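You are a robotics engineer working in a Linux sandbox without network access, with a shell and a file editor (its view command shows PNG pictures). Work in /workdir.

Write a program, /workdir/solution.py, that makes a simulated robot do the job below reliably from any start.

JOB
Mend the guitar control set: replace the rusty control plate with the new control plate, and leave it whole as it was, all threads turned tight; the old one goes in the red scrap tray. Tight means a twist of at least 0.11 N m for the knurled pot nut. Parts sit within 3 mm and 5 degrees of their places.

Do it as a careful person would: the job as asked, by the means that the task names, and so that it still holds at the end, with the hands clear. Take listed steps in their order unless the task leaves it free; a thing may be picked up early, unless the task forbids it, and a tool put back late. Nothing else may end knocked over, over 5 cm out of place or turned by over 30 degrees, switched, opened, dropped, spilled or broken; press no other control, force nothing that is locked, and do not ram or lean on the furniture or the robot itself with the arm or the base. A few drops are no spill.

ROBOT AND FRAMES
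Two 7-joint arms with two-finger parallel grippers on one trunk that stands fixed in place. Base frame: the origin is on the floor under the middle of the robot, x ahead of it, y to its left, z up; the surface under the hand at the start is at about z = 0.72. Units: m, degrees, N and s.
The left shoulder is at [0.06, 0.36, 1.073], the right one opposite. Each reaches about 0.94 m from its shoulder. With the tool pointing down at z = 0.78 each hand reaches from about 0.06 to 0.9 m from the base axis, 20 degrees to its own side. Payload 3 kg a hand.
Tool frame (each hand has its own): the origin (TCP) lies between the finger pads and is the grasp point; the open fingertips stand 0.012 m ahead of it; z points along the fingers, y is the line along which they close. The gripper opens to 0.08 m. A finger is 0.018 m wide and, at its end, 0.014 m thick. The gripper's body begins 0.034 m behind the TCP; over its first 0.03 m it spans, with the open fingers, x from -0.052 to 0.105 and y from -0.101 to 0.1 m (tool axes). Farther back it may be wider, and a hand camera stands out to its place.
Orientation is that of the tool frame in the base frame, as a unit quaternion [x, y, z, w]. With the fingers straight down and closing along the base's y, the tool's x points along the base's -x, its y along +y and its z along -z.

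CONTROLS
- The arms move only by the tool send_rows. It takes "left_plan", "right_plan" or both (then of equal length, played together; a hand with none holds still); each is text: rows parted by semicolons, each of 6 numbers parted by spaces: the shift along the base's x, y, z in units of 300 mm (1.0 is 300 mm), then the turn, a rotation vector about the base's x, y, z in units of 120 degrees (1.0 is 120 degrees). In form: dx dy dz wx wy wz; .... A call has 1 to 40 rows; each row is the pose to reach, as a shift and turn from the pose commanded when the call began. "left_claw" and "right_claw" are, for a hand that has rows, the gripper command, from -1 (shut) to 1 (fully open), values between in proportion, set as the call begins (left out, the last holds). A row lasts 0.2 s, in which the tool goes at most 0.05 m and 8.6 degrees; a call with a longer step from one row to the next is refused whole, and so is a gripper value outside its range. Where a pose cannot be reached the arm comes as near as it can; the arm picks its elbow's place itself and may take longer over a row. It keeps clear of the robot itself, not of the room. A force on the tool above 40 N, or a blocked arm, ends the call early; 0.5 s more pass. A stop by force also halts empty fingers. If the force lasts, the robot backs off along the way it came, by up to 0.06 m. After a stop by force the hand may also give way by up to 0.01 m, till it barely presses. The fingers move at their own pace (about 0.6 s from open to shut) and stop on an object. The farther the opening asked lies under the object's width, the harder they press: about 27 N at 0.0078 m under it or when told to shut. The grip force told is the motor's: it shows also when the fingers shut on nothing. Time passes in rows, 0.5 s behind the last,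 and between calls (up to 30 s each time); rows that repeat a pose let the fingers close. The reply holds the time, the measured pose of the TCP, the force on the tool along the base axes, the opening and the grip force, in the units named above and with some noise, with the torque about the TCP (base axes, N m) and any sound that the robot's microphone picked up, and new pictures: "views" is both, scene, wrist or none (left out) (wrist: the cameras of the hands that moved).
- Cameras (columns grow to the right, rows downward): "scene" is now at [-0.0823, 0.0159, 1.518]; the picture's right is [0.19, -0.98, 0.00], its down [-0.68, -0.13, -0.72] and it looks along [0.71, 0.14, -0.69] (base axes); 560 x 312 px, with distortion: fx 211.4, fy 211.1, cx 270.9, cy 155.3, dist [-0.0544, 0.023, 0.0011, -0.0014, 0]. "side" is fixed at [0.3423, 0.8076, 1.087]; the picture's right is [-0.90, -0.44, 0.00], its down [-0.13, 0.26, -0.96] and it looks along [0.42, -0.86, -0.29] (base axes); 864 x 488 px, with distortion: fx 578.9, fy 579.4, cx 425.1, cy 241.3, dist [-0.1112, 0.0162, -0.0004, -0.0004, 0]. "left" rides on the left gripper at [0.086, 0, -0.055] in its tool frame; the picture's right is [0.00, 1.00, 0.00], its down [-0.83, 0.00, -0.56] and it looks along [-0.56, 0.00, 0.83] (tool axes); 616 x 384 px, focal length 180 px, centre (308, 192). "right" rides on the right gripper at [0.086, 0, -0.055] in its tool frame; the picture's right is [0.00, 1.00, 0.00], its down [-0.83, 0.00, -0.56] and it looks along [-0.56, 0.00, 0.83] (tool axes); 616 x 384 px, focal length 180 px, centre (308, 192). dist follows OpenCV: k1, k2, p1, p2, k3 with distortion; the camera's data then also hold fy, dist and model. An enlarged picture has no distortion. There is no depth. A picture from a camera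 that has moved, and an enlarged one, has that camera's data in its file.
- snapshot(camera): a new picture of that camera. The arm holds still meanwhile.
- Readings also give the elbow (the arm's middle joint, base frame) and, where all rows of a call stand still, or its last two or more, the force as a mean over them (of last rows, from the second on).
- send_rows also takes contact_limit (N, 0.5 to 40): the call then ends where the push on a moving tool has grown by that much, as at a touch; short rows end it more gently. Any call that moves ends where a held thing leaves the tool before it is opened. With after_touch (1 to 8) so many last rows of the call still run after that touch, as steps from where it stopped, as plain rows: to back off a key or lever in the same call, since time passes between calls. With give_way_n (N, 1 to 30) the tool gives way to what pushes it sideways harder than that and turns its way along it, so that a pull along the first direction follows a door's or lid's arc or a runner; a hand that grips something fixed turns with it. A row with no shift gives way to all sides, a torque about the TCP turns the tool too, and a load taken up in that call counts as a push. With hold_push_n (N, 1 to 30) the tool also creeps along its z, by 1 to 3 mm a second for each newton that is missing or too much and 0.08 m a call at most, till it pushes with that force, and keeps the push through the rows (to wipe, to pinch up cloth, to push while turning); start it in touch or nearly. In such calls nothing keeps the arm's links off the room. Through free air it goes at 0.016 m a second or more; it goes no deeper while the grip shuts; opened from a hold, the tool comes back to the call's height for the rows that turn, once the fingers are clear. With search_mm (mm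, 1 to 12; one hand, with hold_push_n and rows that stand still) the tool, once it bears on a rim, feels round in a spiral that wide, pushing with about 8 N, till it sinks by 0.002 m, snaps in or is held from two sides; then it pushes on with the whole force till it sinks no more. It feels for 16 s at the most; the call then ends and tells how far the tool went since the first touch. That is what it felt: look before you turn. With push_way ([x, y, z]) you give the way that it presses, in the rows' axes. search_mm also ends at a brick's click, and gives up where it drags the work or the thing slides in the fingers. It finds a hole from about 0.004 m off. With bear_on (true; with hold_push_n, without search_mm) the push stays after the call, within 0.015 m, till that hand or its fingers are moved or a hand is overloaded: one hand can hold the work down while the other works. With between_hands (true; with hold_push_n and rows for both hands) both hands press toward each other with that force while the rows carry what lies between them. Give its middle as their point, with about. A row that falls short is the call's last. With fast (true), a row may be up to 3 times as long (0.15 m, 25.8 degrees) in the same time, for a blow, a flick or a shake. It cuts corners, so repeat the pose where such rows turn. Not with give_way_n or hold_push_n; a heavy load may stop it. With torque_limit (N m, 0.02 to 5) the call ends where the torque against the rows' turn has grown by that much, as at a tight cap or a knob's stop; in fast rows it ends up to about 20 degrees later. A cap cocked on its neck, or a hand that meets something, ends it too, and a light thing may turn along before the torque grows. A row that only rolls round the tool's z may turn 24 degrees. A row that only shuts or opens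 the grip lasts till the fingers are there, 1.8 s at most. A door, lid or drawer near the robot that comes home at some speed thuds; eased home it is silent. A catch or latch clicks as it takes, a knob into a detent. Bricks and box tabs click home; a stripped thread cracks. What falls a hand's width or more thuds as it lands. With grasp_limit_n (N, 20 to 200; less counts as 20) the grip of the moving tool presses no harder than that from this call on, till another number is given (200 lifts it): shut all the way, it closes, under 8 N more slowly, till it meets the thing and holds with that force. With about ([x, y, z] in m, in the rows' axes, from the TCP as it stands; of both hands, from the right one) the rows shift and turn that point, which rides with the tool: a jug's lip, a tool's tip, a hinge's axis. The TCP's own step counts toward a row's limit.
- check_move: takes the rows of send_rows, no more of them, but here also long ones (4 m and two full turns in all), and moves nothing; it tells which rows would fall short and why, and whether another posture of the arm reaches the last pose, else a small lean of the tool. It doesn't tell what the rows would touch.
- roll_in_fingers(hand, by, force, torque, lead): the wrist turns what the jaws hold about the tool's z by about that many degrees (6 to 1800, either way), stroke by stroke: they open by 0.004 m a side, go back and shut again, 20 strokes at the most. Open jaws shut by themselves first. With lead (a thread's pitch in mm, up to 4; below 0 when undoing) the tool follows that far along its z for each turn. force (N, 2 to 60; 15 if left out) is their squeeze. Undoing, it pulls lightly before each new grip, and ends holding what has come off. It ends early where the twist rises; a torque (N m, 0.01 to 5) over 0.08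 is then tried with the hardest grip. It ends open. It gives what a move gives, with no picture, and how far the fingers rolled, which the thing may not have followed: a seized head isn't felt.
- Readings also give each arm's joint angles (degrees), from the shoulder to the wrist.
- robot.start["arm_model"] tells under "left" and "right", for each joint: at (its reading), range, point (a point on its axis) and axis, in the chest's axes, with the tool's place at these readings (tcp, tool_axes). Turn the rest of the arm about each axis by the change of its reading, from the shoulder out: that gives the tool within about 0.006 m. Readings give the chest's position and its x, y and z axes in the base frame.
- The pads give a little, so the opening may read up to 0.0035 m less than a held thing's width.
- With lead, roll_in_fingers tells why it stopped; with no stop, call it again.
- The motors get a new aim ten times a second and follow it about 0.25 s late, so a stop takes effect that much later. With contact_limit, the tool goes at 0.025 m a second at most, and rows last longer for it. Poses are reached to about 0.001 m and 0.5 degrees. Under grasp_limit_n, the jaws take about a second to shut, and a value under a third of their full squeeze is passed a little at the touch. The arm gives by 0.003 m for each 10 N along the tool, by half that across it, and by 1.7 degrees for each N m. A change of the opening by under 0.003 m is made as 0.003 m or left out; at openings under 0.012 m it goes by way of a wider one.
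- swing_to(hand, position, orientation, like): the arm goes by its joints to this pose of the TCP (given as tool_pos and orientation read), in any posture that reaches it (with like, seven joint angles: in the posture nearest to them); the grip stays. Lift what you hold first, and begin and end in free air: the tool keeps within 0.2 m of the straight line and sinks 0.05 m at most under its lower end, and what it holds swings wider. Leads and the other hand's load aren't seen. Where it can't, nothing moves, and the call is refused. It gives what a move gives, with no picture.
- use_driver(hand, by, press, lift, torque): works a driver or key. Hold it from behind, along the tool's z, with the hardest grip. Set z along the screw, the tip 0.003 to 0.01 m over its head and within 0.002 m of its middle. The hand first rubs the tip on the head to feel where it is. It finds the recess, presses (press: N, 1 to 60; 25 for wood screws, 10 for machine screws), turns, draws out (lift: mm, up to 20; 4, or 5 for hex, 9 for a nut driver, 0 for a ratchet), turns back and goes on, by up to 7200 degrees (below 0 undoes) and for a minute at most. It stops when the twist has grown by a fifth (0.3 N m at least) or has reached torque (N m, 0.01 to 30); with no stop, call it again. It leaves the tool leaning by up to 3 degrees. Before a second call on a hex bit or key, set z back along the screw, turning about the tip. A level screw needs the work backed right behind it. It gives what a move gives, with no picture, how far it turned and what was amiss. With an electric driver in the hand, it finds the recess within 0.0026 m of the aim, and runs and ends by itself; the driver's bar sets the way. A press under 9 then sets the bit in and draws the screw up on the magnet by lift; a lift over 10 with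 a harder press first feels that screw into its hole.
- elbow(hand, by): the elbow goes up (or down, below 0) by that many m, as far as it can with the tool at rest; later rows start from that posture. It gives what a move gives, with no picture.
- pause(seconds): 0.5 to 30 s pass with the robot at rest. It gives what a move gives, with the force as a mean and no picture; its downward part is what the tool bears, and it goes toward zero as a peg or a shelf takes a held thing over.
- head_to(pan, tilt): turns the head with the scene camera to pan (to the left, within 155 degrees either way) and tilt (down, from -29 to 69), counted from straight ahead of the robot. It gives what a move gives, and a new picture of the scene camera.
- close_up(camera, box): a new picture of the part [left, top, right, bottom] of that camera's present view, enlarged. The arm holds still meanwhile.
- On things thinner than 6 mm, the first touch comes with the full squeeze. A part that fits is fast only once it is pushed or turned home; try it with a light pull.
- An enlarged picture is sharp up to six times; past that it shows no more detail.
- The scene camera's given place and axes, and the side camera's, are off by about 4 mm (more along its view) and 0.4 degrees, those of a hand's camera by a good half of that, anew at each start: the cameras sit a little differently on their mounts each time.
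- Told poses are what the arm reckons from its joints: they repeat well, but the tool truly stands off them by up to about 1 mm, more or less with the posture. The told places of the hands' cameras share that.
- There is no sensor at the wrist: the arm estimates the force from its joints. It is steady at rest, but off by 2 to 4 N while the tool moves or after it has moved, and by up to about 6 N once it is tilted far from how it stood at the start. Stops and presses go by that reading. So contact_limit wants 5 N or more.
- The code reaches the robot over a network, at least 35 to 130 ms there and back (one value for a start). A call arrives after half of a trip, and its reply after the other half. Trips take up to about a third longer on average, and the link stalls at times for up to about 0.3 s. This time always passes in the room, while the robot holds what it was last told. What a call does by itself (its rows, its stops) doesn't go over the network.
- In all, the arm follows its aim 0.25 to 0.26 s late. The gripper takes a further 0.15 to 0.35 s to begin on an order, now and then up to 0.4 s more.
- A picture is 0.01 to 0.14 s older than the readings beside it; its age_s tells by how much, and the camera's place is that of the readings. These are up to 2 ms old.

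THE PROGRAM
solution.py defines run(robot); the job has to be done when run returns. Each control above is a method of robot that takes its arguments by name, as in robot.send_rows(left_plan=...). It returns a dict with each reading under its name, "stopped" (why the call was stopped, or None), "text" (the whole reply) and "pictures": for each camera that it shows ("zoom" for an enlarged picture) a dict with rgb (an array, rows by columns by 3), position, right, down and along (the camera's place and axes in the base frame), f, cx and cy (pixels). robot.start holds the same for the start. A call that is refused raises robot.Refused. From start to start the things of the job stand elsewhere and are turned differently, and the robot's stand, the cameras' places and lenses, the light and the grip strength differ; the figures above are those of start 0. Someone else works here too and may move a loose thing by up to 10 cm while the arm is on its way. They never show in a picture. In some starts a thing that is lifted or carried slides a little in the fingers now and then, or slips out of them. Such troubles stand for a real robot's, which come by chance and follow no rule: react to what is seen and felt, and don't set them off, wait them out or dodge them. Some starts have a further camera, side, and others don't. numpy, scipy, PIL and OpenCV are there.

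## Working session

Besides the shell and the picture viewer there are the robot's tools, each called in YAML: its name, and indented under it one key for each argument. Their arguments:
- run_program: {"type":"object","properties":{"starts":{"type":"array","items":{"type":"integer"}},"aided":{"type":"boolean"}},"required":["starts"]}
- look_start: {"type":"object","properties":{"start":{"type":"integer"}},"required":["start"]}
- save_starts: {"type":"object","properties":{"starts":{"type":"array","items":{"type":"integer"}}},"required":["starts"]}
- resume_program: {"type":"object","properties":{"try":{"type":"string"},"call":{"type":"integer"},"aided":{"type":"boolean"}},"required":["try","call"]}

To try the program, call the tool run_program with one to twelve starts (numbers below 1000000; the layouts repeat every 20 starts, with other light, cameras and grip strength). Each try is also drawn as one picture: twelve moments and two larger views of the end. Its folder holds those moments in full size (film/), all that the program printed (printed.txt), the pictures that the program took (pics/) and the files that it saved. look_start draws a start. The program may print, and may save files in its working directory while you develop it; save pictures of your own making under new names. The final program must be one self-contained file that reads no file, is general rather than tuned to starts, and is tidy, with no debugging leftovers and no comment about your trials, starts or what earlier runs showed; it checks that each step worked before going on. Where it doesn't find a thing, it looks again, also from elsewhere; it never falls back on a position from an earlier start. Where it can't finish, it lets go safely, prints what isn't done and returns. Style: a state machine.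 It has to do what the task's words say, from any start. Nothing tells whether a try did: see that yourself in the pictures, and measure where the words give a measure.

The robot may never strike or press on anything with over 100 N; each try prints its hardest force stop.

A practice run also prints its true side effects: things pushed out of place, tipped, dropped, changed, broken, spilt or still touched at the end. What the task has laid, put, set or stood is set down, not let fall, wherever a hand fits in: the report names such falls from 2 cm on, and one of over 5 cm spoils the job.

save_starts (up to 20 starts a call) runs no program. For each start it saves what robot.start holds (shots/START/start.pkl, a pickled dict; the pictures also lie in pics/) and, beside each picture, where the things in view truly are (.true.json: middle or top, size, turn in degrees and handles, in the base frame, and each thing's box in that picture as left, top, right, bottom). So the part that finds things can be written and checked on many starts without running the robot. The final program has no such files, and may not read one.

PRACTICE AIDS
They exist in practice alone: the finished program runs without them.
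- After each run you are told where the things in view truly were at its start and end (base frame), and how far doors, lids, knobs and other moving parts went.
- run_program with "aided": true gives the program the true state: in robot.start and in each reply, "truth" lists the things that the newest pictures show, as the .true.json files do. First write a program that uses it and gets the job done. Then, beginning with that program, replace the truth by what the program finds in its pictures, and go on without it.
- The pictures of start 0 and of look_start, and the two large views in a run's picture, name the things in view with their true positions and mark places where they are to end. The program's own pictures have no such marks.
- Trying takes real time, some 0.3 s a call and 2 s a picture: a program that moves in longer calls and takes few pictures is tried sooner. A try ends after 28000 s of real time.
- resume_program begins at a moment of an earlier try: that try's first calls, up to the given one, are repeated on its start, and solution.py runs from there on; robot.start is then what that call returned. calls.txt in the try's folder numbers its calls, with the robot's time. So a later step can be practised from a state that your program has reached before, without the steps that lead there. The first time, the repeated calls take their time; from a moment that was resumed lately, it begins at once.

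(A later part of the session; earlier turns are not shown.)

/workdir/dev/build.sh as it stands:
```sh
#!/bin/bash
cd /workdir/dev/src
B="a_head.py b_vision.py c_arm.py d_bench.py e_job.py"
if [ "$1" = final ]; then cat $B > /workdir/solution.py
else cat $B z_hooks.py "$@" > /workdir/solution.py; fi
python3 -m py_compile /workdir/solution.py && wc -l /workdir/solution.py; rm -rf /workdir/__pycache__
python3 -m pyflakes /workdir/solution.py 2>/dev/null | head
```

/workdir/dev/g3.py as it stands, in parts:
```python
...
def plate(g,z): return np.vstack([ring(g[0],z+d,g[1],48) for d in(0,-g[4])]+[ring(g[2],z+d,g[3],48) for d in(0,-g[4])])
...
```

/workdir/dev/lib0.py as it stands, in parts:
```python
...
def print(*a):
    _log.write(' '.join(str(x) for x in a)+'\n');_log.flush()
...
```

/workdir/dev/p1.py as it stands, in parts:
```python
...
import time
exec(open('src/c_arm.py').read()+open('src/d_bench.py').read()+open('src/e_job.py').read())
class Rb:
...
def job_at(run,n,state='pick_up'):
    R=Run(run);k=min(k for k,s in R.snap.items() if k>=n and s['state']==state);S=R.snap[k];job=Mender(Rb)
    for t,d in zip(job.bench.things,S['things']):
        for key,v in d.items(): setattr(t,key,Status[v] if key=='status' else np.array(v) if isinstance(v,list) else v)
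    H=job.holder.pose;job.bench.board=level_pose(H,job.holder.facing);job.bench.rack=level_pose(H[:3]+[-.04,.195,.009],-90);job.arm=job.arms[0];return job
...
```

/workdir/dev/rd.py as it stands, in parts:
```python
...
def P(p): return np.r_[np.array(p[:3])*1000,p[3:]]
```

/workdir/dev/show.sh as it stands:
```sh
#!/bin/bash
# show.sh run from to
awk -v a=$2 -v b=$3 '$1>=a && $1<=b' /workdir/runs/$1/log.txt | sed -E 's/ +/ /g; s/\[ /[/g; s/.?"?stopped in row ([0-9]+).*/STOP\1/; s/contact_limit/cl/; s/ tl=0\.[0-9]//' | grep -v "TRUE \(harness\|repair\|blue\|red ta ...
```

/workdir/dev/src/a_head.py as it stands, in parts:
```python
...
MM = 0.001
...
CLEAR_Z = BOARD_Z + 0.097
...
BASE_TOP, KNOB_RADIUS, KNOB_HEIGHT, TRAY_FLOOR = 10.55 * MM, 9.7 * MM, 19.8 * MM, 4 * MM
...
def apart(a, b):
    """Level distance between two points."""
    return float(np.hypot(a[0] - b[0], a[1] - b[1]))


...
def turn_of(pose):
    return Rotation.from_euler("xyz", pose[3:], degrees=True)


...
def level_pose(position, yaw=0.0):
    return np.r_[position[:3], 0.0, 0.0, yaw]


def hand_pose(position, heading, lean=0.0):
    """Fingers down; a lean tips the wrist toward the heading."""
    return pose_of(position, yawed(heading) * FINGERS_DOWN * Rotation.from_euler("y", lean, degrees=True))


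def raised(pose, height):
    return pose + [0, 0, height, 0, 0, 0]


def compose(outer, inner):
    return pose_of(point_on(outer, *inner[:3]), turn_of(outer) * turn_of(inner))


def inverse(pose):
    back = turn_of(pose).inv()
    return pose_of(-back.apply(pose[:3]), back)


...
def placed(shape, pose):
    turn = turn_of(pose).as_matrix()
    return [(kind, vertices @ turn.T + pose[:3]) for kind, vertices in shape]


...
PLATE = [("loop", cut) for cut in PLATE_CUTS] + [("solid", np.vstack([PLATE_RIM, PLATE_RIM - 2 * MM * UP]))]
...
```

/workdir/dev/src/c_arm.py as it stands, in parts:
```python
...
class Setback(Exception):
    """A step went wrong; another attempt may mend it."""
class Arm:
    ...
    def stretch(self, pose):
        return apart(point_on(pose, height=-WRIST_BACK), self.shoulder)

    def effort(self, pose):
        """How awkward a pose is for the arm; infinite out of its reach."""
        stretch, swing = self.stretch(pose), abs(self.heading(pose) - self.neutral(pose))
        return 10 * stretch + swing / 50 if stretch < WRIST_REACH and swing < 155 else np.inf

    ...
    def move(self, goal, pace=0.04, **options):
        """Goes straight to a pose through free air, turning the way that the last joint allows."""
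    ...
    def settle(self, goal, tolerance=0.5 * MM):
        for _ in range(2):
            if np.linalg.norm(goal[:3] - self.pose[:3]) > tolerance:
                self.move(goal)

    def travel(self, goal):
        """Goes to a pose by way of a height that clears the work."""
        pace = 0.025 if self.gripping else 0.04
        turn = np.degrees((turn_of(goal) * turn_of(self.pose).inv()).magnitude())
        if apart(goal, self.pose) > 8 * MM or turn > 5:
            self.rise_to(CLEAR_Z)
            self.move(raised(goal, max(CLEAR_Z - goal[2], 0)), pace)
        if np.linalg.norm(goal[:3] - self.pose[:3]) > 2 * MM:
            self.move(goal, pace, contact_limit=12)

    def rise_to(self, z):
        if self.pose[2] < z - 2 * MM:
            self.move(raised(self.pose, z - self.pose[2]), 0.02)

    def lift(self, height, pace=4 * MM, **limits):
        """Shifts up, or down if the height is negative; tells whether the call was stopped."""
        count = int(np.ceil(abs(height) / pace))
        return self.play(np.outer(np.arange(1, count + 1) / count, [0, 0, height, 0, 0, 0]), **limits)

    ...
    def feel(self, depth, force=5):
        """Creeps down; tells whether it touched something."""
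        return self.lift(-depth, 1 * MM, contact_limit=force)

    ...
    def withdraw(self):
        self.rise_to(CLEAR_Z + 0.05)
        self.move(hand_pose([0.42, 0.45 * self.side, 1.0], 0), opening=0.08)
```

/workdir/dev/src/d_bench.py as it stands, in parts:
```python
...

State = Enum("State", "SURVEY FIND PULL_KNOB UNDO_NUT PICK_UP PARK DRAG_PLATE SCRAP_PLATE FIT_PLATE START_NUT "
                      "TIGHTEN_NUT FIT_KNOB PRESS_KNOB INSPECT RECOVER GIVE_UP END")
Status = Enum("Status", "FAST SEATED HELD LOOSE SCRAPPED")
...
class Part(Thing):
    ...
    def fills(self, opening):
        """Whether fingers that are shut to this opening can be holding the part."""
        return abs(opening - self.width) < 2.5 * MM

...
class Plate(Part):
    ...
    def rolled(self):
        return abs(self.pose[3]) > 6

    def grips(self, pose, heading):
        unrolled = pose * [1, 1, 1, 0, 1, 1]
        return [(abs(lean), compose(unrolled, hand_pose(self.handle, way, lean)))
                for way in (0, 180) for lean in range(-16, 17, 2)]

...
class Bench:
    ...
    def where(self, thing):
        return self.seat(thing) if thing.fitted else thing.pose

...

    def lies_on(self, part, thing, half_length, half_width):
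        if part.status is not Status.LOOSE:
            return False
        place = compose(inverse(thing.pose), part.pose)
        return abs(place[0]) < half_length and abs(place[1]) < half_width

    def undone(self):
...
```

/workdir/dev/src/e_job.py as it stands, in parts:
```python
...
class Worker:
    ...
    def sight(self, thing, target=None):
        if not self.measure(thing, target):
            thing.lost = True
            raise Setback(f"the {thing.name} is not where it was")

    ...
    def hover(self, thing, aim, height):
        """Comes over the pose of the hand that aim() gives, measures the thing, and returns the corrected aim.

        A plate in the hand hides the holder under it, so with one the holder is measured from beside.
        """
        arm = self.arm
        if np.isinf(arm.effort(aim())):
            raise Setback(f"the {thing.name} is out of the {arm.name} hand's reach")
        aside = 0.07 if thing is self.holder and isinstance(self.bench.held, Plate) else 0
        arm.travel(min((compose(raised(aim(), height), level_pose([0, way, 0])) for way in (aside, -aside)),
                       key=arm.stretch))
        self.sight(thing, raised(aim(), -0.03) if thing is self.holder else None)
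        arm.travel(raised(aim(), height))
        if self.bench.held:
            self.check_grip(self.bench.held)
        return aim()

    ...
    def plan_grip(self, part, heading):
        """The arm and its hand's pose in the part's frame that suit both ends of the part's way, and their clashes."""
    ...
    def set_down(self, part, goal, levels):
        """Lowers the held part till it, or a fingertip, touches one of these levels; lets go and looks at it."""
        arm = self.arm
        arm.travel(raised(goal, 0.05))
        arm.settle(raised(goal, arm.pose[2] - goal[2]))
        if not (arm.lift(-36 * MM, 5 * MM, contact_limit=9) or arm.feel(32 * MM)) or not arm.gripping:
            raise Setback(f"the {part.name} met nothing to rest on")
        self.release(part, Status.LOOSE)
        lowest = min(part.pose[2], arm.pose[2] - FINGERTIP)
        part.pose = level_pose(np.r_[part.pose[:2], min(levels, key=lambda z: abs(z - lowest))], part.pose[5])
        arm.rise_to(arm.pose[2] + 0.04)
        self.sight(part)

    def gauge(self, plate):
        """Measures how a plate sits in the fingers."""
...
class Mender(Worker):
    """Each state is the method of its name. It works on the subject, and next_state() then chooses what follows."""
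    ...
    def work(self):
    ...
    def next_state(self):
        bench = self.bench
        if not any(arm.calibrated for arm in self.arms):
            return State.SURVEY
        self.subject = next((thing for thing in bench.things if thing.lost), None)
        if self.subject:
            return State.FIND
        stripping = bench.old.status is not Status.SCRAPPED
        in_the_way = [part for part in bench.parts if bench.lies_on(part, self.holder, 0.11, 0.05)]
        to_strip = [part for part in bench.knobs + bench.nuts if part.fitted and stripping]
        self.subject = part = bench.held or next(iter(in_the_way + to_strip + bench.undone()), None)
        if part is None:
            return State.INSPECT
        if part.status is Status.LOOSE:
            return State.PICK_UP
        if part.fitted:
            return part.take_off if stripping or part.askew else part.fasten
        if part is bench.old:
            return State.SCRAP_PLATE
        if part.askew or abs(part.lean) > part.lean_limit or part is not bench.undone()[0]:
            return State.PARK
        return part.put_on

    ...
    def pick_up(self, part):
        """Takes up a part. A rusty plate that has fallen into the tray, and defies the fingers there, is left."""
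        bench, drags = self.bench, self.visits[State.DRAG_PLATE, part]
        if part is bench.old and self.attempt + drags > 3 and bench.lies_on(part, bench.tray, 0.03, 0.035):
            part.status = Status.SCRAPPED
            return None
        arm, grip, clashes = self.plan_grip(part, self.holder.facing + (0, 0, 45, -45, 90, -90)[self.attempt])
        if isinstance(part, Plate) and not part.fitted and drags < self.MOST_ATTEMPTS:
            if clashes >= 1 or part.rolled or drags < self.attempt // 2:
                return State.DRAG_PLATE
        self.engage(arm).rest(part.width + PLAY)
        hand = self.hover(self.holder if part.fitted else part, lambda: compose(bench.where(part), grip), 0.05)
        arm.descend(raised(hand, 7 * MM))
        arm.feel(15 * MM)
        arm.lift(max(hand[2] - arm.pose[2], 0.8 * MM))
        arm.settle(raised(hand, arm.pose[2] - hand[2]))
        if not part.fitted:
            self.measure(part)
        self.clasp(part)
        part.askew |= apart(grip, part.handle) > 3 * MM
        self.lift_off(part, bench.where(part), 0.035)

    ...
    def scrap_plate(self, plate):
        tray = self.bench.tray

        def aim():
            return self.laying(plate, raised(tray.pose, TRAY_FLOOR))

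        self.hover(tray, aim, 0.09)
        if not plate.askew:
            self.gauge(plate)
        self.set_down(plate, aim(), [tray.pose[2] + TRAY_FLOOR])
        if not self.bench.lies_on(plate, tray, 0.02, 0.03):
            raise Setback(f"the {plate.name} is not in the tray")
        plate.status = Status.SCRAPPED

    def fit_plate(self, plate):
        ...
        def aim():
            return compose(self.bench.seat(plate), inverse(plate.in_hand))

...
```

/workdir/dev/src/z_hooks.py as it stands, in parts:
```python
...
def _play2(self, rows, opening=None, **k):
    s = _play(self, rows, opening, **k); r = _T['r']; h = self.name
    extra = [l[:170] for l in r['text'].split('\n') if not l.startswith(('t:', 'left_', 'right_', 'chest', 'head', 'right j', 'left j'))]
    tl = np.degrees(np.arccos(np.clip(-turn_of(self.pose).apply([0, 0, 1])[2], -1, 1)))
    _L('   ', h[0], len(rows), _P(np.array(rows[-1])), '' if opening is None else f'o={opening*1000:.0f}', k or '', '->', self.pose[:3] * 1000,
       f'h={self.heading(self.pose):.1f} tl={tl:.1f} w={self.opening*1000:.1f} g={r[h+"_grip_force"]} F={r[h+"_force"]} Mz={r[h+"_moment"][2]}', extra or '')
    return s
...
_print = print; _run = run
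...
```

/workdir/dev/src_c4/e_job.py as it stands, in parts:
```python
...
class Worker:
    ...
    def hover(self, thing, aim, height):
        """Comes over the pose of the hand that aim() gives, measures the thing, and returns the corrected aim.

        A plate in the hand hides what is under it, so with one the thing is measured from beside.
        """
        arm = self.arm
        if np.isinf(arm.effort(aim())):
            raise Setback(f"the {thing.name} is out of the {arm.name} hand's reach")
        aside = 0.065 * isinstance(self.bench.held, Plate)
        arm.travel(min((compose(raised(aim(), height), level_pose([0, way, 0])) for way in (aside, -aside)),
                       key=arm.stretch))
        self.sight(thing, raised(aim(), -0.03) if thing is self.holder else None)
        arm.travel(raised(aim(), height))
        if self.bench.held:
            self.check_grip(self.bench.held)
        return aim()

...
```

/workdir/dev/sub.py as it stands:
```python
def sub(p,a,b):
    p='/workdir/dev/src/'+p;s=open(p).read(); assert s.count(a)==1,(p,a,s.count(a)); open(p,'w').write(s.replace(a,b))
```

```bash
cd /workdir/dev; sed -i "s/'chest', 'head', 'right j', 'left j'/'chest', 'head', 'right j', 'left j', 'stops so far'/" src/z_hooks.py
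grep -c "passed its limit" ../runs/032_start101/log.txt; grep -B3 "passed its limit" ../runs/032_start101/log.txt | sed -E 's/ +/ /g' | cut -c1-150
cat > /tmp/ed.py <<'EOF'
import sys; sys.path.insert(0,'/workdir/dev')
from sub import sub
sub('c_arm.py', '''        """Goes to a pose by way of a height that clears the work."""
        pace = 0.025 if self.gripping else 0.04
        turn = np.degrees((turn_of(goal) * turn_of(self.pose).inv()).magnitude())
        if apart(goal, self.pose) > 8 * MM or turn > 5:
            self.rise_to(CLEAR_Z)
            self.move(raised(goal, max(CLEAR_Z - goal[2], 0)), pace)
        if np.linalg.norm(goal[:3] - self.pose[:3]) > 2 * MM:
            self.move(goal, pace, contact_limit=12)
''', '''        """Goes to a pose by way of a height that clears the work."""
        turn = np.degrees((turn_of(goal) * turn_of(self.pose).inv()).magnitude())
        if apart(goal, self.pose) > 8 * MM or turn > 5:
            self.rise_to(CLEAR_Z)
            self.move(raised(goal, max(CLEAR_Z - goal[2], 0)), 0.025 if self.gripping else 0.04)
        self.approach(goal)

    def approach(self, goal):
        """Goes straight to a pose near the work, ready to stop at a touch."""
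        if np.linalg.norm(goal[:3] - self.pose[:3]) > 2 * MM:
            self.move(goal, 0.025, contact_limit=12)
''')
sub('e_job.py', '''        A plate in the hand hides the holder under it, so with one the holder is measured from beside.
        """
        arm = self.arm
        if np.isinf(arm.effort(aim())):
            raise Setback(f"the {thing.name} is out of the {arm.name} hand's reach")
        aside = 0.07 if thing is self.holder and isinstance(self.bench.held, Plate) else 0
        arm.travel(min((compose(raised(aim(), height), level_pose([0, way, 0])) for way in (aside, -aside)),
                       key=arm.stretch))
        self.sight(thing, raised(aim(), -0.03) if thing is self.holder else None)
        arm.travel(raised(aim(), height))
''', '''        A plate in the hand hides what is under it, so with one the thing is measured from beside.
        """
        arm, post = self.arm, raised(aim(), height)
        if np.isinf(arm.effort(aim())):
            raise Setback(f"the {thing.name} is out of the {arm.name} hand's reach")
        if isinstance(self.bench.held, Plate):
            post = raised(post, max(CLEAR_Z - post[2], 0))
            post = min((compose(post, level_pose([0, aside, 0])) for aside in (0.07, -0.07)),
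                       key=lambda pose: arm.stretch(pose) + apart(pose, arm.pose))
        arm.travel(post)
        self.sight(thing, raised(aim(), -0.03) if thing is self.holder else None)
        arm.approach(raised(aim(), height))
''')
sub('e_job.py', '''        arm.travel(raised(goal, 0.05))
        arm.settle(raised(goal, arm.pose[2] - goal[2]))
        if not (arm.lift(-36 * MM, 5 * MM, contact_limit=9) or arm.feel(32 * MM)) or not arm.gripping:''',
'''        arm.travel(raised(goal, 0.04))
        arm.settle(raised(goal, arm.pose[2] - goal[2]))
        if not (arm.lift(-26 * MM, 5 * MM, contact_limit=9) or arm.feel(32 * MM)) or not arm.gripping:''')
sub('e_job.py', '''        self.hover(tray, aim, 0.09)
        if not plate.askew:
            self.gauge(plate)
        self.set_down(plate, aim(), [tray.pose[2] + TRAY_FLOOR])
        if not self.bench.lies_on(plate, tray, 0.02, 0.03):
            raise Setback(f"the {plate.name} is not in the tray")
        plate.status = Status.SCRAPPED
''', '''        self.hover(tray, aim, 0.04)
        if not self.attempt:
            self.gauge(plate)
        self.set_down(plate, aim(), [tray.pose[2] + TRAY_FLOOR])

    def check_tray(self, plate):
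        self.arm.rise_to(CLEAR_Z)
        self.sight(self.bench.tray)
        if self.bench.in_tray(plate):
            plate.status = Status.SCRAPPED
''')
sub('e_job.py', '''        """Takes up a part. A rusty plate that has fallen into the tray, and defies the fingers there, is left."""
        bench, drags = self.bench, self.visits[State.DRAG_PLATE, part]
        if part is bench.old and self.attempt + drags > 3 and bench.lies_on(part, bench.tray, 0.03, 0.035):
            part.status = Status.SCRAPPED
            return None
''', '''        """Takes up a part, unless it is a plate that first has to be slid to a better place."""
        bench, drags = self.bench, self.visits[State.DRAG_PLATE, part]
''')
sub('e_job.py', '''        if part.status is Status.LOOSE:
            return State.PICK_UP
''', '''        if part.status is Status.LOOSE:
            return State.CHECK_TRAY if part is bench.old and bench.in_tray(part) else State.PICK_UP
''')
sub('e_job.py', '''        in_the_way = [part for part in bench.parts if bench.lies_on(part, self.holder, 0.11, 0.05)]''',
 '''        in_the_way = [part for part in bench.parts if bench.lies_on_holder(part)]''')
sub('d_bench.py', '''    def lies_on(self, part, thing, half_length, half_width):
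        if part.status is not Status.LOOSE:
            return False
        place = compose(inverse(thing.pose), part.pose)
        return abs(place[0]) < half_length and abs(place[1]) < half_width
''', '''    def lies_on_holder(self, part):
        return part.status is Status.LOOSE and all(abs(compose(inverse(self.holder.pose), part.pose)[:2]) < (0.11, 0.05))

    def in_tray(self, plate):
        """Whether all of a plate lies within the tray's walls."""
        rim = placed(PLATE, compose(inverse(self.tray.pose), plate.pose))[-1][1]
        return np.all(abs(rim[:, :2]) < (0.1, 0.05))
''')
sub('d_bench.py', '''State = Enum("State", "SURVEY FIND PULL_KNOB UNDO_NUT PICK_UP PARK DRAG_PLATE SCRAP_PLATE FIT_PLATE START_NUT "
                      "TIGHTEN_NUT FIT_KNOB PRESS_KNOB INSPECT RECOVER GIVE_UP END")''',
'''State = Enum("State", "SURVEY FIND PULL_KNOB UNDO_NUT PICK_UP PARK DRAG_PLATE SCRAP_PLATE CHECK_TRAY FIT_PLATE "
                      "START_NUT TIGHTEN_NUT FIT_KNOB PRESS_KNOB INSPECT RECOVER GIVE_UP END")''')
sub('d_bench.py', '''        return abs(opening - self.width) < 2.5 * MM''', '''        return abs(opening - self.width) < max(2.5 * MM, self.width / 8)''')
sub('d_bench.py', '''        return abs(self.pose[3]) > 6''', '''        return abs(self.pose[3]) > 9''')
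sub('d_bench.py', '''        return [(abs(lean), compose(unrolled, hand_pose(self.handle, way, lean)))
                for way in (0, 180) for lean in range(-16, 17, 2)]''',
'''        return [(abs(lean) + 2 * abs(shift), compose(unrolled, hand_pose(self.handle + [shift * MM, 0, 0], way, lean)))
                for way in (0, 180) for lean in range(-16, 17, 4) for shift in (0, -14, 14, -28, 28)]''')
EOF
python3 /tmp/ed.py; grep -n "askew" src/*.py | grep -v hooks | cut -c1-160; cat p1.py | head -40
```

```text
1
 522 1016.5 r 3 [-0.6 0.3 0. 0.1 0.1 0.1] -> [ 564.1 -206.3 783.3] h=-0.6 tl=0.2 w=25.0 g=0.1 F=[-1.0, -0.1, 1.6] Mz=0.09 
 523 1017.7 r 3 [-0.6 0.3 0. 0.1 0.1 0.1] -> [ 563.2 -205.1 783.4] h=-0.6 tl=0.2 w=25.0 g=0.0 F=[-0.5, -0.9, 2.0] Mz=0.08 
 524 1020.6 r 11 [ 0.3 -0.9 -43.2 0.1 0.1 0.1] {'contact_limit': 9} -> [ 563.3 -206. 740.4] h=-0.6 tl=0.2 w=25.0 g=0.0 F=[-2.5, -0.6, 1.8] Mz=0.03 
 525 1023.3 r 15 [ 0. 0. -15. 0. 0. 0.] {'contact_limit': 5} -> [ 563.2 -206.3 732.1] h=-0.6 tl=0.2 w=25.0 g=0.1 F=[-0.9, 0.3, 2.5] Mz=0.04 ['stops so
src/d_bench.py:70:    """A thing that has a seat on the holder. One that is askew is to be put down and taken anew."""
src/d_bench.py:77:        self.in_hand, self.askew = None, False
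src/e_job.py:235:        part.status, part.pose, part.askew = status, compose(self.arm.pose, part.in_hand), False
src/e_job.py:321:            self.subject.askew = True
src/e_job.py:340:            return part.take_off if stripping or part.askew else part.fasten
src/e_job.py:343:        if part.askew or abs(part.lean) > part.lean_limit or part is not bench.undone()[0]:
src/e_job.py:413:        part.askew |= apart(grip, part.handle) > 3 * MM
from rd import *
import time
exec(open('src/c_arm.py').read()+open('src/d_bench.py').read()+open('src/e_job.py').read())
class Rb:
    start={f'{h}_{k}':v for h in('left','right') for k,v in dict(tool_pos=[.42,0,1],orientation=[0,1,0,0],width=.08,grip_force=0,force=[0,0,0]).items()}|{'text':''}
def job_at(run,n,state='pick_up'):
    R=Run(run);k=min(k for k,s in R.snap.items() if k>=n and s['state']==state);S=R.snap[k];job=Mender(Rb)
    for t,d in zip(job.bench.things,S['things']):
        for key,v in d.items(): setattr(t,key,Status[v] if key=='status' else np.array(v) if isinstance(v,list) else v)
    H=job.holder.pose;job.bench.board=level_pose(H,job.holder.facing);job.bench.rack=level_pose(H[:3]+[-.04,.195,.009],-90);job.arm=job.arms[0];return job
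if __name__=='__main__':
  for run,n,w in (('031_start2',217,'old'),('031_start4',327,'new'),('031_start0',241,'old'),('031_start13',361,'new'),('031_start13',215,'old'),('031_start0',200,'old'),('031_start9',250,'old')):
    job=job_at(run,n);p=getattr(job.bench,w);t=time.time();arm,grip,cl=job.plan_grip(p,0)
    print(run,P(job.bench.where(p)-np.r_[job.holder.pose[:3],0,0,0]).round(),arm.name,P(grip).round(),cl,end=' ')
    if not p.fitted:
        sh=job.free_shift(p);a,tc=job.plan_drag(p,sh*min(1,.07/np.linalg.norm(sh)));h=compose(p.pose,tc);print('shift',(sh*1000).round(),a.name,(tc[:2]*1000).round(),round(a.heading(h)),round(180-tilt(h)),end=' ')
    print(round(time.time()-t,1))
```

```bash
cd /workdir/dev; grep "passed its limit" ../runs/032_start101/log.txt | sed -E 's/ +/ /g' | cut -c130-500; ./show.sh 032_start101 514 531 150 | grep -v "TRUE \(scrap\|red\|rusty\|new\)"; echo; grep -l "passed its limit" ../runs/*/log.txt | tr '\n' ' '; sed -n 1,5p ../runs/032_start101/calls.txt | cut -c1-200; grep -n "^52[456]" ../runs/032_start101/calls.txt | cut -c1-100
```

```text
5] Mz=0.04 ['stops so far: 1, the hardest at 40 N', 'stopped in row 11 (right hand): the force on the tool passed its limit at 40 N (the readings are from after the stop); the commanded pose is now the measured one']
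 514 1001.2 l 5 [0. 0. 50. 0. 0. -0.] -> [684.3 -81.9 834.4] h=-90.8 w=42.5 g=0.0 F=[0.6, -3.6, 0.5] Mz=-0.04 
 515 1001.2 fit PLATE [515] q=0.96 [684. -78.1 770.4 -0.1 -0.1 -90.8] d [-0.2 0.4 0.4 -0.1 -0.1 -0.2] 
 515 1001.2 == pick_up outer nut
 516 1003.8 l 5 [0. 0. 41.6 0. 0. -0. ] -> [684.6 -81.8 875.7] h=-90.8 w=42.5 g=0.0 F=[-1.1, -1.7, 1.3] Mz=0.03 
 517 1008.0 l 18 [-264.6 531.8 124.3 -0.1 -0.3 90.8] o=80 -> [419.5 450.4 1000.4] h=-0.1 w=79.6 g=0.1 F=[-0.7, -2.5, 1.1] Mz=0.02 
 518 1009.6 r 1 [0. 0. 0. 0. 0. 0.] o=24 -> [420. -449.4 999.7] h=0.0 w=25.0 g=0.1 F=[-0.2, -0.6, 2.1] Mz=-0.04 
 519 1012.4 r 11 [143.6 243.5 -173.7 0.1 0.2 -0.5] -> [562.9 -206.1 825.9] h=-0.5 w=25.0 g=0.0 F=[-1.4, -0.8, 2.6] Mz=-0.05 
 520 1015.1 r 4 [0.7 0.2 -42.7 -0.2 -0.2 -0.1] {'cl': 12} -> [564.1 -206.3 783.3] h=-0.6 w=25.0 g=0.1 F=[-1.0, 0.0, 1.7] Mz=0.1 
 521 1015.1 fit NUT [521] q=0.93 [563.5 -206. 720. 0. 0. 60.8] d [-0. -0. 0. 0. 0. 0.1] 
 522 1016.5 r 3 [-0.6 0.3 0. 0.1 0.1 0.1] -> [564.1 -206.3 783.3] h=-0.6 w=25.0 g=0.1 F=[-1.0, -0.1, 1.6] Mz=0.09 
 523 1017.7 r 3 [-0.6 0.3 0. 0.1 0.1 0.1] -> [563.2 -205.1 783.4] h=-0.6 w=25.0 g=0.0 F=[-0.5, -0.9, 2.0] Mz=0.08 
 524 1020.6 r 11 [0.3 -0.9 -43.2 0.1 0.1 0.1] {'cl': 9} -> [563.3 -206. 740.4] h=-0.6 w=25.0 g=0.0 F=[-2.5, -0.6, 1.8] Mz=0.03 
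 525 1023.3 r 15 [0. 0. -15. 0. 0. 0.] {'cl': 5} -> [563.2 -206.3 732.1] h=-0.6 w=25.0 g=0.1 F=[-0.9, 0.3, 2.5] Mz=0.04 ['stops so far: 1, the hardest
 526 1024.1 r 1 [0. 0. 1.1 0. 0. 0. ] -> [563.3 -206.3 733. ] h=-0.6 w=25.0 g=0.1 F=[-1.5, 0.5, 1.8] Mz=0.0 ['stops so far: 1, the hardest at 40 N']
 527 1024.1 fit NUT [527] q=0.78 [563. -206. 720. 0. 0. 60.8] d [-0.5 0. 0. 0. 0. -0. ] 
 528 1025.5 r 1 [0. 0. 0. 0. 0. 0.] o=0 {'grasp_limit_n': 200} -> [563.2 -206.4 733. ] h=-0.6 w=14.0 g=31.1 F=[-1.5, 0.3, 2.0] Mz=0.0 ['stops so far: 
 529 1027.9 r 9 [0. 0. 35. 0. 0. 0.] {'cl': 20} -> [563.2 -206.7 768.3] h=-0.6 w=14.0 g=31.0 F=[-1.8, 0.9, 1.2] Mz=-0.07 ['stops so far: 1, the hardes
 530 1030.1 r 8 [0. 0. 107.7 -0. -0. 0. ] -> [563.3 -206.5 875.2] h=-0.6 w=14.0 g=30.7 F=[-2.2, -1.3, 0.7] Mz=0.03 ['stops so far: 1, the hardest at 4
 531 1033.0 r 10 [-143.3 -243.5 124.8 0.1 0.1 0.6] o=80 -> [419.8 -449.3 1000.2] h=0.1 w=80.0 g=0.0 F=[-2.1, 0.7, 2.8] Mz=0.02 ['heard: thud', 'stops 

../runs/028_start10/log.txt ../runs/028_start4/log.txt ../runs/032_start101/log.txt ../runs/032_start104/log.txt 1 0.1 s close_up
2 0.2 s close_up
3 5.8 s send_rows
4 7.7 s send_rows
5 11.1 s send_rows
524:524 1020.6 s send_rows
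525:525 1023.3 s send_rows
526:526 1024.1 s send_rows
```

```bash
cd /workdir/dev; cat > p2.py <<'EOF'
from p1 import *
for run,n,w in (('032_start102',256,'old'),('032_start102',217,'old'),('032_start100',264,'old'),('032_start100',190,'old'),('032_start102',190,'old'),('032_start102',330,'new'),('032_start101',279,'new'),('032_start101',307,'new'),('032_start101',336,'new'),('032_start104',348,'new'),('032_start104',386,'new'),('032_start104',430,'new'),('032_start104',470,'new'),('032_start105',405,'new'),('032_start105',420,'new')):
    job=job_at(run,n);p=getattr(job.bench,w);t=time.time();arm,grip,cl=job.plan_grip(p,0)
    print(run,n,p.status.name,P(job.bench.where(p)-np.r_[job.holder.pose[:3],0,0,0]).round(),arm.name,P(grip).round(),round(cl,2), p.pose is not None and job.bench.in_tray(p),round(time.time()-t,1))
EOF
python3 p2.py
```

```text
032_start102 256 SCRAPPED [   4. -170.   17.    9.   -8.   46.] right [ 18.   1.   8. 170. -16.   3.] 0.0 False 0.2
032_start102 217 LOOSE [  84. -109.    1.   -1.    0. -168.] right [ -10.   -0.    8.  179.    0. -180.] 0.0 False 0.1
032_start100 264 LOOSE [   3. -202.    4.    5.    0. -176.] right [  4.   1.   8. 175.  -0.  -0.] 0.0 True 0.1
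032_start100 190 FAST [  0.   0.  41.   0.   0. -90.] left [   4.    0.    8. -180.   -8. -180.] 0.0 False 0.1
032_start102 190 FAST [  0.   0.  41.   0.   0. -91.] right [   4.    0.    8. -180.    0.   -0.] 0.0 False 0.1
032_start102 330 LOOSE [-39. 195.   9.  -0.  -0. -90.] left [   4.   -0.    8.  180.    0. -180.] 0.0 False 0.1
032_start101 279 LOOSE [-133.  150.  -10.    1.    0.  -87.] left [ -24.    0.    8. -179.  -16.  180.] 0.05 False 0.1
032_start101 307 LOOSE [-133.  150.  -10.    1.    0.  -87.] left [ -24.    0.    8. -179.  -16.  180.] 0.05 False 0.1
032_start101 336 LOOSE [-133.  150.  -10.    1.    0.  -87.] left [ -24.    0.    8. -179.  -16.  180.] 0.05 False 0.1
032_start104 348 LOOSE [-93. 115.   1.  -1.   0. -90.] left [  4.  -0.   8. 179.  16. 180.] 0.0 False 0.1
032_start104 386 LOOSE [-137.  142.   -9.   -2.    0.  -84.] left [  4.  -0.   8. 178.   0. 180.] 0.0 False 0.1
032_start104 430 LOOSE [-137.  142.   -9.   -2.    0.  -84.] left [  4.  -0.   8. 178.   0. 180.] 0.0 False 0.1
032_start104 470 LOOSE [-133.  136.   -8.   -2.    0.  -84.] left [-24.  -0.   8. 178.   0. 180.] 0.0 False 0.1
032_start105 405 LOOSE [-141.  152.   -8.    2.   -0.  -88.] left [   4.    0.    8. -178.    0.  180.] 0.0 False 0.1
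032_start105 420 LOOSE [-141.  152.   -8.    2.   -0.  -88.] left [   4.    0.    8. -178.    0.  180.] 0.0 False 0.1
```

```bash
cd /workdir/dev; python3 - <<'EOF'
from sub import sub
sub('d_bench.py','range(-16, 17, 4)','range(-16, 17, 2)')
open('src/x5.py','a').write('''
def _stop2(self):
    if self.bench.new.status is Status.FAST: _print('PLATE FITTED'); self.arm.withdraw(); return State.END
    return _ns(self)
_ns = Mender.next_state; Mender.next_state = _stop2
''')
EOF
./build.sh x5.py
```

```text
1545 /workdir/solution.py
```

run_program:
  starts: [106,107,108,109,110,111]
  aided: true

```text
start 106: the program ran to its end; ended at 1804 s after 914 calls; force stops 1, the hardest at 40 N; side effects: none; picture: runs/033_start106/film.png
truly, at the start (base frame, m): new control plate middle [0.695, 0.215, 0.739], turned -90.0 degrees; knurled pot nut middle [0.735, 0.016, 0.775], turned -90.0 degrees; knurled control knob middle [0.735, 0.016, 0.79], turned -90.0 degrees; knurled pot nut middle [0.735, -0.038, 0.775], turned -90.0 degrees; knurled control knob middle [0.735, -0.038, 0.79], turned -90.0 degrees; rusty control plate middle [0.735, 0.02, 0.771], turned -90.0 degrees; scrap tray top [0.745, -0.18, 0.733], turned -90.0 degrees; harness holder middle [0.735, 0.02, 0.761], turned -90.0 degrees; red scrap tray middle [0.745, -0.18, 0.74], turned -90.0 degrees; repair parts board middle [0.745, 0.02, 0.729], turned -90.0 degrees
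truly, at the end (base frame, m): new control plate middle [0.695, 0.215, 0.739], turned -90.0 degrees; knurled pot nut middle [0.663, 0.043, 0.732], turned 92.0 degrees; knurled control knob middle [0.581, -0.015, 0.73], turned -78.0 degrees; knurled pot nut middle [0.613, -0.107, 0.723], turned 67.0 degrees; knurled control knob middle [0.616, -0.024, 0.73], turned -90.0 degrees; rusty control plate middle [0.745, -0.166, 0.734], turned -171.0 degrees; scrap tray top [0.746, -0.168, 0.733], turned -84.0 degrees
DROP 219 scrap_plate rusty plate
 drag 230 [ 740.9 -103.2  728.1   -1.1    0.  -174.3]
 drag 245 [ 681.9 -108.2  728.    -0.5   -0.1 -174.9]
DROP 274 scrap_plate rusty plate
 drag 284 [ 705.2 -107.6  728.7   -0.4   -0.3 -178.1]
DROP 312 scrap_plate rusty plate
 drag 322 [ 674.6 -107.2  728.     0.9    0.1 -177.7]
DROP 389 fit_plate new plate
 drag 399 [673.1 142.4 734.2  18.2  -1.  -84.3]
DROP 431 park new plate
! 433 park the new plate met nothing to rest on
DROP 456 fit_plate new plate
 drag 466 [672.6  23.1 733.6  -6.    1.9 -96.7]
 drag 480 [ 635.    76.1  727.4   15.6    2.5 -101.4]
 drag 495 [609.6  90.7 719.3   1.1  -0.5 -93.4]
! 527 fit_plate the holder is not where it was
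! 540 find the holder is not to be seen
! 576 pick_up the new plate is not in the fingers
 drag 579 [ 715.5 -114.8  728.9    0.7   -0.2    3.6]
! 585 drag_plate the new plate is not where it was
 drag 593 [715.5 -95.2 728.6  -1.9   0.2   3.6]
! 616 pick_up the left hand was stopped on its way
 drag 637 [641.1 -13.  730.5   4.3  -6.8 -45.3]
! 657 pick_up the left hand was stopped on its way
! 664 pick_up the left hand was stopped on its way
! 672 pick_up the left hand was stopped on its way
! 709 fit_plate the holder is not where it was
! 738 find the holder is not to be seen
! 767 find the holder is not to be seen
! 804 find the holder is not to be seen
! 826 fit_plate the new plate is not seen in the fingers
! 835 park the new plate is not where it was
! 879 fit_plate the holder is not where it was
! 903 fit_plate the holder is not where it was
Stopped: the holder is not where it was. Not done: new plate, outer nut, middle nut, outer knob, middle knob.
calls 914 t 1803.9 cpu 216

start 107: the program ran to its end; ended at 1474 s after 725 calls; force stops 1, the hardest at 40 N; side effects: none; picture: runs/033_start107/film.png
truly, at the start (base frame, m): new control plate middle [0.695, 0.265, 0.739], turned -90.0 degrees; knurled control knob middle [0.735, 0.066, 0.79], turned -90.0 degrees; knurled control knob middle [0.735, 0.012, 0.79], turned -90.0 degrees; rusty control plate middle [0.735, 0.07, 0.771], turned -90.0 degrees; scrap tray top [0.745, -0.13, 0.733], turned -90.0 degrees; red scrap tray middle [0.745, -0.13, 0.74], turned -90.0 degrees; harness holder middle [0.735, 0.07, 0.761], turned -90.0 degrees; repair parts board middle [0.745, 0.07, 0.729], turned -90.0 degrees; blue flannel middle [0.88, -0.351, 0.737], its own corners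 [[0.85, -0.278, 0.721], [0.806, -0.379, 0.722], [0.903, -0.447, 0.727], [0.954, -0.271, 0.723]], 30% lying open
truly, at the end (base frame, m): new control plate middle [0.696, 0.262, 0.739], turned -90.0 degrees; knurled pot nut middle [0.582, 0.09, 0.723], turned 58.0 degrees; knurled control knob middle [0.579, 0.032, 0.73], turned -90.0 degrees; knurled pot nut middle [0.613, -0.056, 0.723], turned 112.0 degrees; knurled control knob middle [0.613, 0.028, 0.73], turned -90.0 degrees; rusty control plate middle [0.746, -0.131, 0.734], turned 179.0 degrees; scrap tray top [0.745, -0.13, 0.733], turned -90.0 degrees
DROP 254 fit_plate new plate
 drag 264 [667.8 104.4 729.2  -2.1   0.2 -91. ]
 drag 278 [636.7 120.9 727.9  27.9  -1.4 -87.7]
 drag 292 [620.  151.9 720.1  -1.   -0.2 -88.8]
 drag 307 [612.5 199.9 720.3  -0.6  -0.  -90. ]
DROP 335 park new plate
! 356 pick_up the new plate is not in the fingers
! 376 pick_up the new plate is not in the fingers
 drag 378 [601.1 193.5 719.5   2.5   0.3 -88.7]
! 404 pick_up the new plate is not in the fingers
DROP 426 fit_plate new plate
 drag 436 [646.7  97.3 729.4   2.3   0.2 -90.3]
 drag 450 [642.3 135.2 728.8  -1.3  -0.3 -89.6]
 drag 464 [621.9 138.3 724.9  14.8  -0.5 -87.5]
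 drag 479 [618.5 166.2 719.8   2.8  -0.  -88.2]
 drag 493 [608.5 197.8 720.3  -1.4   0.1 -87.8]
 drag 507 [605.  210.9 719.9   1.3   0.  -87.6]
! 539 park the new plate met nothing to rest on
! 564 fit_plate the holder is not where it was
! 577 find the holder is not to be seen
! 598 find the holder is not to be seen
! 627 find the holder is not to be seen
! 656 find the holder is not to be seen
! 685 find the holder is not to be seen
! 714 find the holder is not to be seen
Stopped: the holder is not to be seen. Not done: new plate, outer nut, middle nut, outer knob, middle knob.
calls 725 t 1474.3 cpu 192

start 108: the program ran to its end; ended at 603 s after 331 calls; force stops 0; side effects: rusty control plate was let fall 3 cm into its place; picture: runs/033_start108/film.png
truly, at the start (base frame, m): new control plate middle [0.545, 0.115, 0.739], turned -90.0 degrees; knurled pot nut middle [0.585, -0.084, 0.775], turned -90.0 degrees; knurled control knob middle [0.585, -0.084, 0.79], turned -90.0 degrees; knurled pot nut middle [0.585, -0.138, 0.775], turned -90.0 degrees; knurled control knob middle [0.585, -0.138, 0.79], turned -90.0 degrees; rusty control plate middle [0.585, -0.08, 0.771], turned -90.0 degrees; scrap tray top [0.595, -0.28, 0.733], turned -90.0 degrees; red scrap tray middle [0.595, -0.28, 0.74], turned -90.0 degrees; blue flannel middle [0.73, -0.501, 0.737], its own corners [[0.7, -0.428, 0.721], [0.656, -0.529, 0.722], [0.753, -0.597, 0.727], [0.804, -0.421, 0.723]], 30% lying open; harness holder middle [0.585, -0.08, 0.761], turned -90.0 degrees; repair parts board middle [0.595, -0.08, 0.729], turned -90.0 degrees; repair leaflet middle [0.851, -0.045, 0.853], turned -91.0 degrees
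truly, at the end (base frame, m): new control plate middle [0.584, -0.082, 0.771], turned -91.0 degrees; knurled pot nut middle [0.435, -0.05, 0.723], turned 67.0 degrees; knurled control knob middle [0.429, -0.121, 0.73], turned -90.0 degrees; knurled pot nut middle [0.464, -0.206, 0.723], turned 66.0 degrees; knurled control knob middle [0.463, -0.122, 0.73], turned -90.0 degrees; rusty control plate middle [0.595, -0.28, 0.734], turned -180.0 degrees; scrap tray top [0.595, -0.28, 0.733], turned -90.0 degrees; red scrap tray middle [0.595, -0.28, 0.74], turned -90.0 degrees; blue flannel middle [0.73, -0.501, 0.737], its own corners [[0.7, -0.428, 0.721], [0.656, -0.529, 0.722], [0.753, -0.597, 0.727], [0.804, -0.421, 0.723]], 30% lying open
DROP 213 scrap_plate rusty plate
! 215 scrap_plate the rusty plate met nothing to rest on
DROP 237 fit_plate new plate
DROP 262 fit_plate new plate
DROP 285 fit_plate new plate
PLATE FITTED
calls 331 t 602.6 cpu 37

start 109: the program ran to its end; ended at 780 s after 412 calls; force stops 0; side effects: none; picture: runs/033_start109/film.png
truly, at the start (base frame, m): new control plate middle [0.545, 0.165, 0.739], turned -90.0 degrees; knurled pot nut middle [0.585, -0.034, 0.775], turned -90.0 degrees; knurled control knob middle [0.585, -0.034, 0.79], turned -90.0 degrees; knurled pot nut middle [0.585, -0.088, 0.775], turned -90.0 degrees; knurled control knob middle [0.585, -0.088, 0.79], turned -90.0 degrees; rusty control plate middle [0.585, -0.03, 0.771], turned -90.0 degrees; scrap tray top [0.595, -0.23, 0.733], turned -90.0 degrees; red scrap tray middle [0.595, -0.23, 0.74], turned -90.0 degrees; harness holder middle [0.585, -0.03, 0.761], turned -90.0 degrees; repair parts board middle [0.595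, -0.03, 0.729], turned -90.0 degrees; repair leaflet middle [0.828, -0.04, 0.853], turned -88.0 degrees; blue flannel middle [0.73, -0.451, 0.737], its own corners [[0.7, -0.378, 0.721], [0.656, -0.478, 0.722], [0.753, -0.547, 0.727], [0.804, -0.371, 0.723]], 30% lying open
truly, at the end (base frame, m): new control plate middle [0.585, -0.03, 0.771], turned -90.0 degrees; knurled pot nut middle [0.359, 0.006, 0.723], turned 76.0 degrees; knurled control knob middle [0.429, -0.075, 0.73], turned -90.0 degrees; knurled pot nut middle [0.423, -0.024, 0.723], turned -15.0 degrees; knurled control knob middle [0.426, -0.144, 0.73], turned -89.0 degrees; rusty control plate middle [0.595, -0.23, 0.734], turned -180.0 degrees; scrap tray top [0.595, -0.23, 0.733], turned -90.0 degrees; red scrap tray middle [0.595, -0.23, 0.74], turned -90.0 degrees; blue flannel middle [0.73, -0.451, 0.737], its own corners [[0.7, -0.378, 0.721], [0.656, -0.478, 0.722], [0.753, -0.547, 0.727], [0.804, -0.371, 0.723]], 30% lying open
DROP 249 fit_plate new plate
 drag 259 [521.5 -29.2 728.7  -0.7   0.3 -90.2]
 drag 274 [495.9  17.2 728.5   1.3   0.3 -88.6]
 drag 288 [472.9  35.2 725.4   8.4  -3.  -85.1]
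! 315 pick_up the new plate is not in the fingers
! 327 pick_up the new plate is not in the fingers
! 332 pick_up the new plate is not where it was
! 350 pick_up the new plate is not in the fingers
! 355 pick_up the new plate is not where it was
 drag 363 [389.   31.7 722.2   9.6  -0.8 -78.5]
DROP 404 fit_plate new plate
PLATE FITTED
calls 412 t 780.4 cpu 60

start 110: the program ran to its end; ended at 672 s after 375 calls; force stops 0; side effects: rusty control plate was let fall 4 cm into its place; picture: runs/033_start110/film.png
truly, at the start (base frame, m): new control plate middle [0.645, 0.215, 0.739], turned -90.0 degrees; knurled pot nut middle [0.685, 0.016, 0.775], turned -90.0 degrees; knurled control knob middle [0.685, 0.016, 0.79], turned -90.0 degrees; knurled pot nut middle [0.685, -0.038, 0.775], turned -90.0 degrees; knurled control knob middle [0.685, -0.038, 0.79], turned -90.0 degrees; rusty control plate middle [0.685, 0.02, 0.771], turned -90.0 degrees; scrap tray top [0.695, -0.18, 0.733], turned -90.0 degrees; red scrap tray middle [0.695, -0.18, 0.74], turned -90.0 degrees; harness holder middle [0.685, 0.02, 0.761], turned -90.0 degrees; blue flannel middle [0.83, -0.401, 0.737], its own corners [[0.8, -0.328, 0.721], [0.756, -0.429, 0.722], [0.853, -0.497, 0.727], [0.904, -0.321, 0.723]], 30% lying open; repair parts board middle [0.695, 0.02, 0.729], turned -90.0 degrees
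truly, at the end (base frame, m): new control plate middle [0.685, 0.02, 0.771], turned -90.0 degrees; knurled pot nut middle [0.536, 0.072, 0.723], turned 66.0 degrees; knurled control knob middle [0.529, -0.02, 0.73], turned -90.0 degrees; knurled pot nut middle [0.563, -0.106, 0.723], turned 66.0 degrees; knurled control knob middle [0.563, -0.004, 0.73], turned -90.0 degrees; rusty control plate middle [0.694, -0.163, 0.734], turned 179.0 degrees; scrap tray top [0.695, -0.18, 0.733], turned -90.0 degrees
DROP 208 scrap_plate rusty plate
! 267 find the rusty plate is not to be seen
DROP 304 fit_plate new plate
 drag 314 [618.5 147.5 733.9   9.2  -0.9 -99.3]
! 336 pick_up the left hand was stopped on its way
! 342 pick_up the left hand was stopped on its way
PLATE FITTED
calls 375 t 671.7 cpu 48

start 111: the program ran to its end; ended at 684 s after 368 calls; force stops 0; side effects: none; picture: runs/033_start111/film.png
truly, at the start (base frame, m): new control plate middle [0.595, 0.165, 0.739], turned -90.0 degrees; knurled pot nut middle [0.635, -0.034, 0.775], turned -90.0 degrees; knurled control knob middle [0.635, -0.034, 0.79], turned -90.0 degrees; knurled pot nut middle [0.635, -0.088, 0.775], turned -90.0 degrees; knurled control knob middle [0.635, -0.088, 0.79], turned -90.0 degrees; rusty control plate middle [0.635, -0.03, 0.771], turned -90.0 degrees; scrap tray top [0.645, -0.23, 0.733], turned -90.0 degrees; red scrap tray middle [0.645, -0.23, 0.74], turned -90.0 degrees; harness holder middle [0.635, -0.03, 0.761], turned -90.0 degrees; repair parts board middle [0.645, -0.03, 0.729], turned -90.0 degrees; blue flannel middle [0.78, -0.451, 0.737], its own corners [[0.75, -0.378, 0.721], [0.706, -0.479, 0.722], [0.803, -0.547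, 0.727], [0.854, -0.371, 0.723]], 30% lying open; repair leaflet middle [0.9, -0.076, 0.853], turned -94.0 degrees
truly, at the end (base frame, m): new control plate middle [0.633, -0.03, 0.771], turned -90.0 degrees; knurled pot nut middle [0.484, 0.008, 0.723], turned 66.0 degrees; knurled control knob middle [0.482, -0.064, 0.73], turned -90.0 degrees; knurled pot nut middle [0.513, -0.156, 0.723], turned 67.0 degrees; knurled control knob middle [0.513, -0.074, 0.73], turned -91.0 degrees; rusty control plate middle [0.643, -0.229, 0.734], turned 178.0 degrees; scrap tray top [0.647, -0.229, 0.733], turned -90.0 degrees; red scrap tray middle [0.647, -0.229, 0.74], turned -90.0 degrees; blue flannel middle [0.78, -0.451, 0.737], its own corners [[0.75, -0.378, 0.721], [0.706, -0.479, 0.722], [0.803, -0.547, 0.727], [0.854, -0.371, 0.723]], 30% lying open
DROP 208 pick_up rusty plate
! 210 pick_up the rusty plate is not in the fingers
DROP 230 scrap_plate rusty plate
 drag 240 [ 671.5 -150.2  728.4    2.7    0.1 -176.6]
! 261 pick_up the right hand was stopped on its way
! 267 pick_up the right hand was stopped on its way
! 273 pick_up the right hand was stopped on its way
! 280 pick_up the right hand was stopped on its way
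 drag 282 [ 723.3 -145.   729.1   -1.4    0.2 -178.1]
DROP 360 fit_plate new plate
PLATE FITTED
calls 368 t 684.4 cpu 42
```

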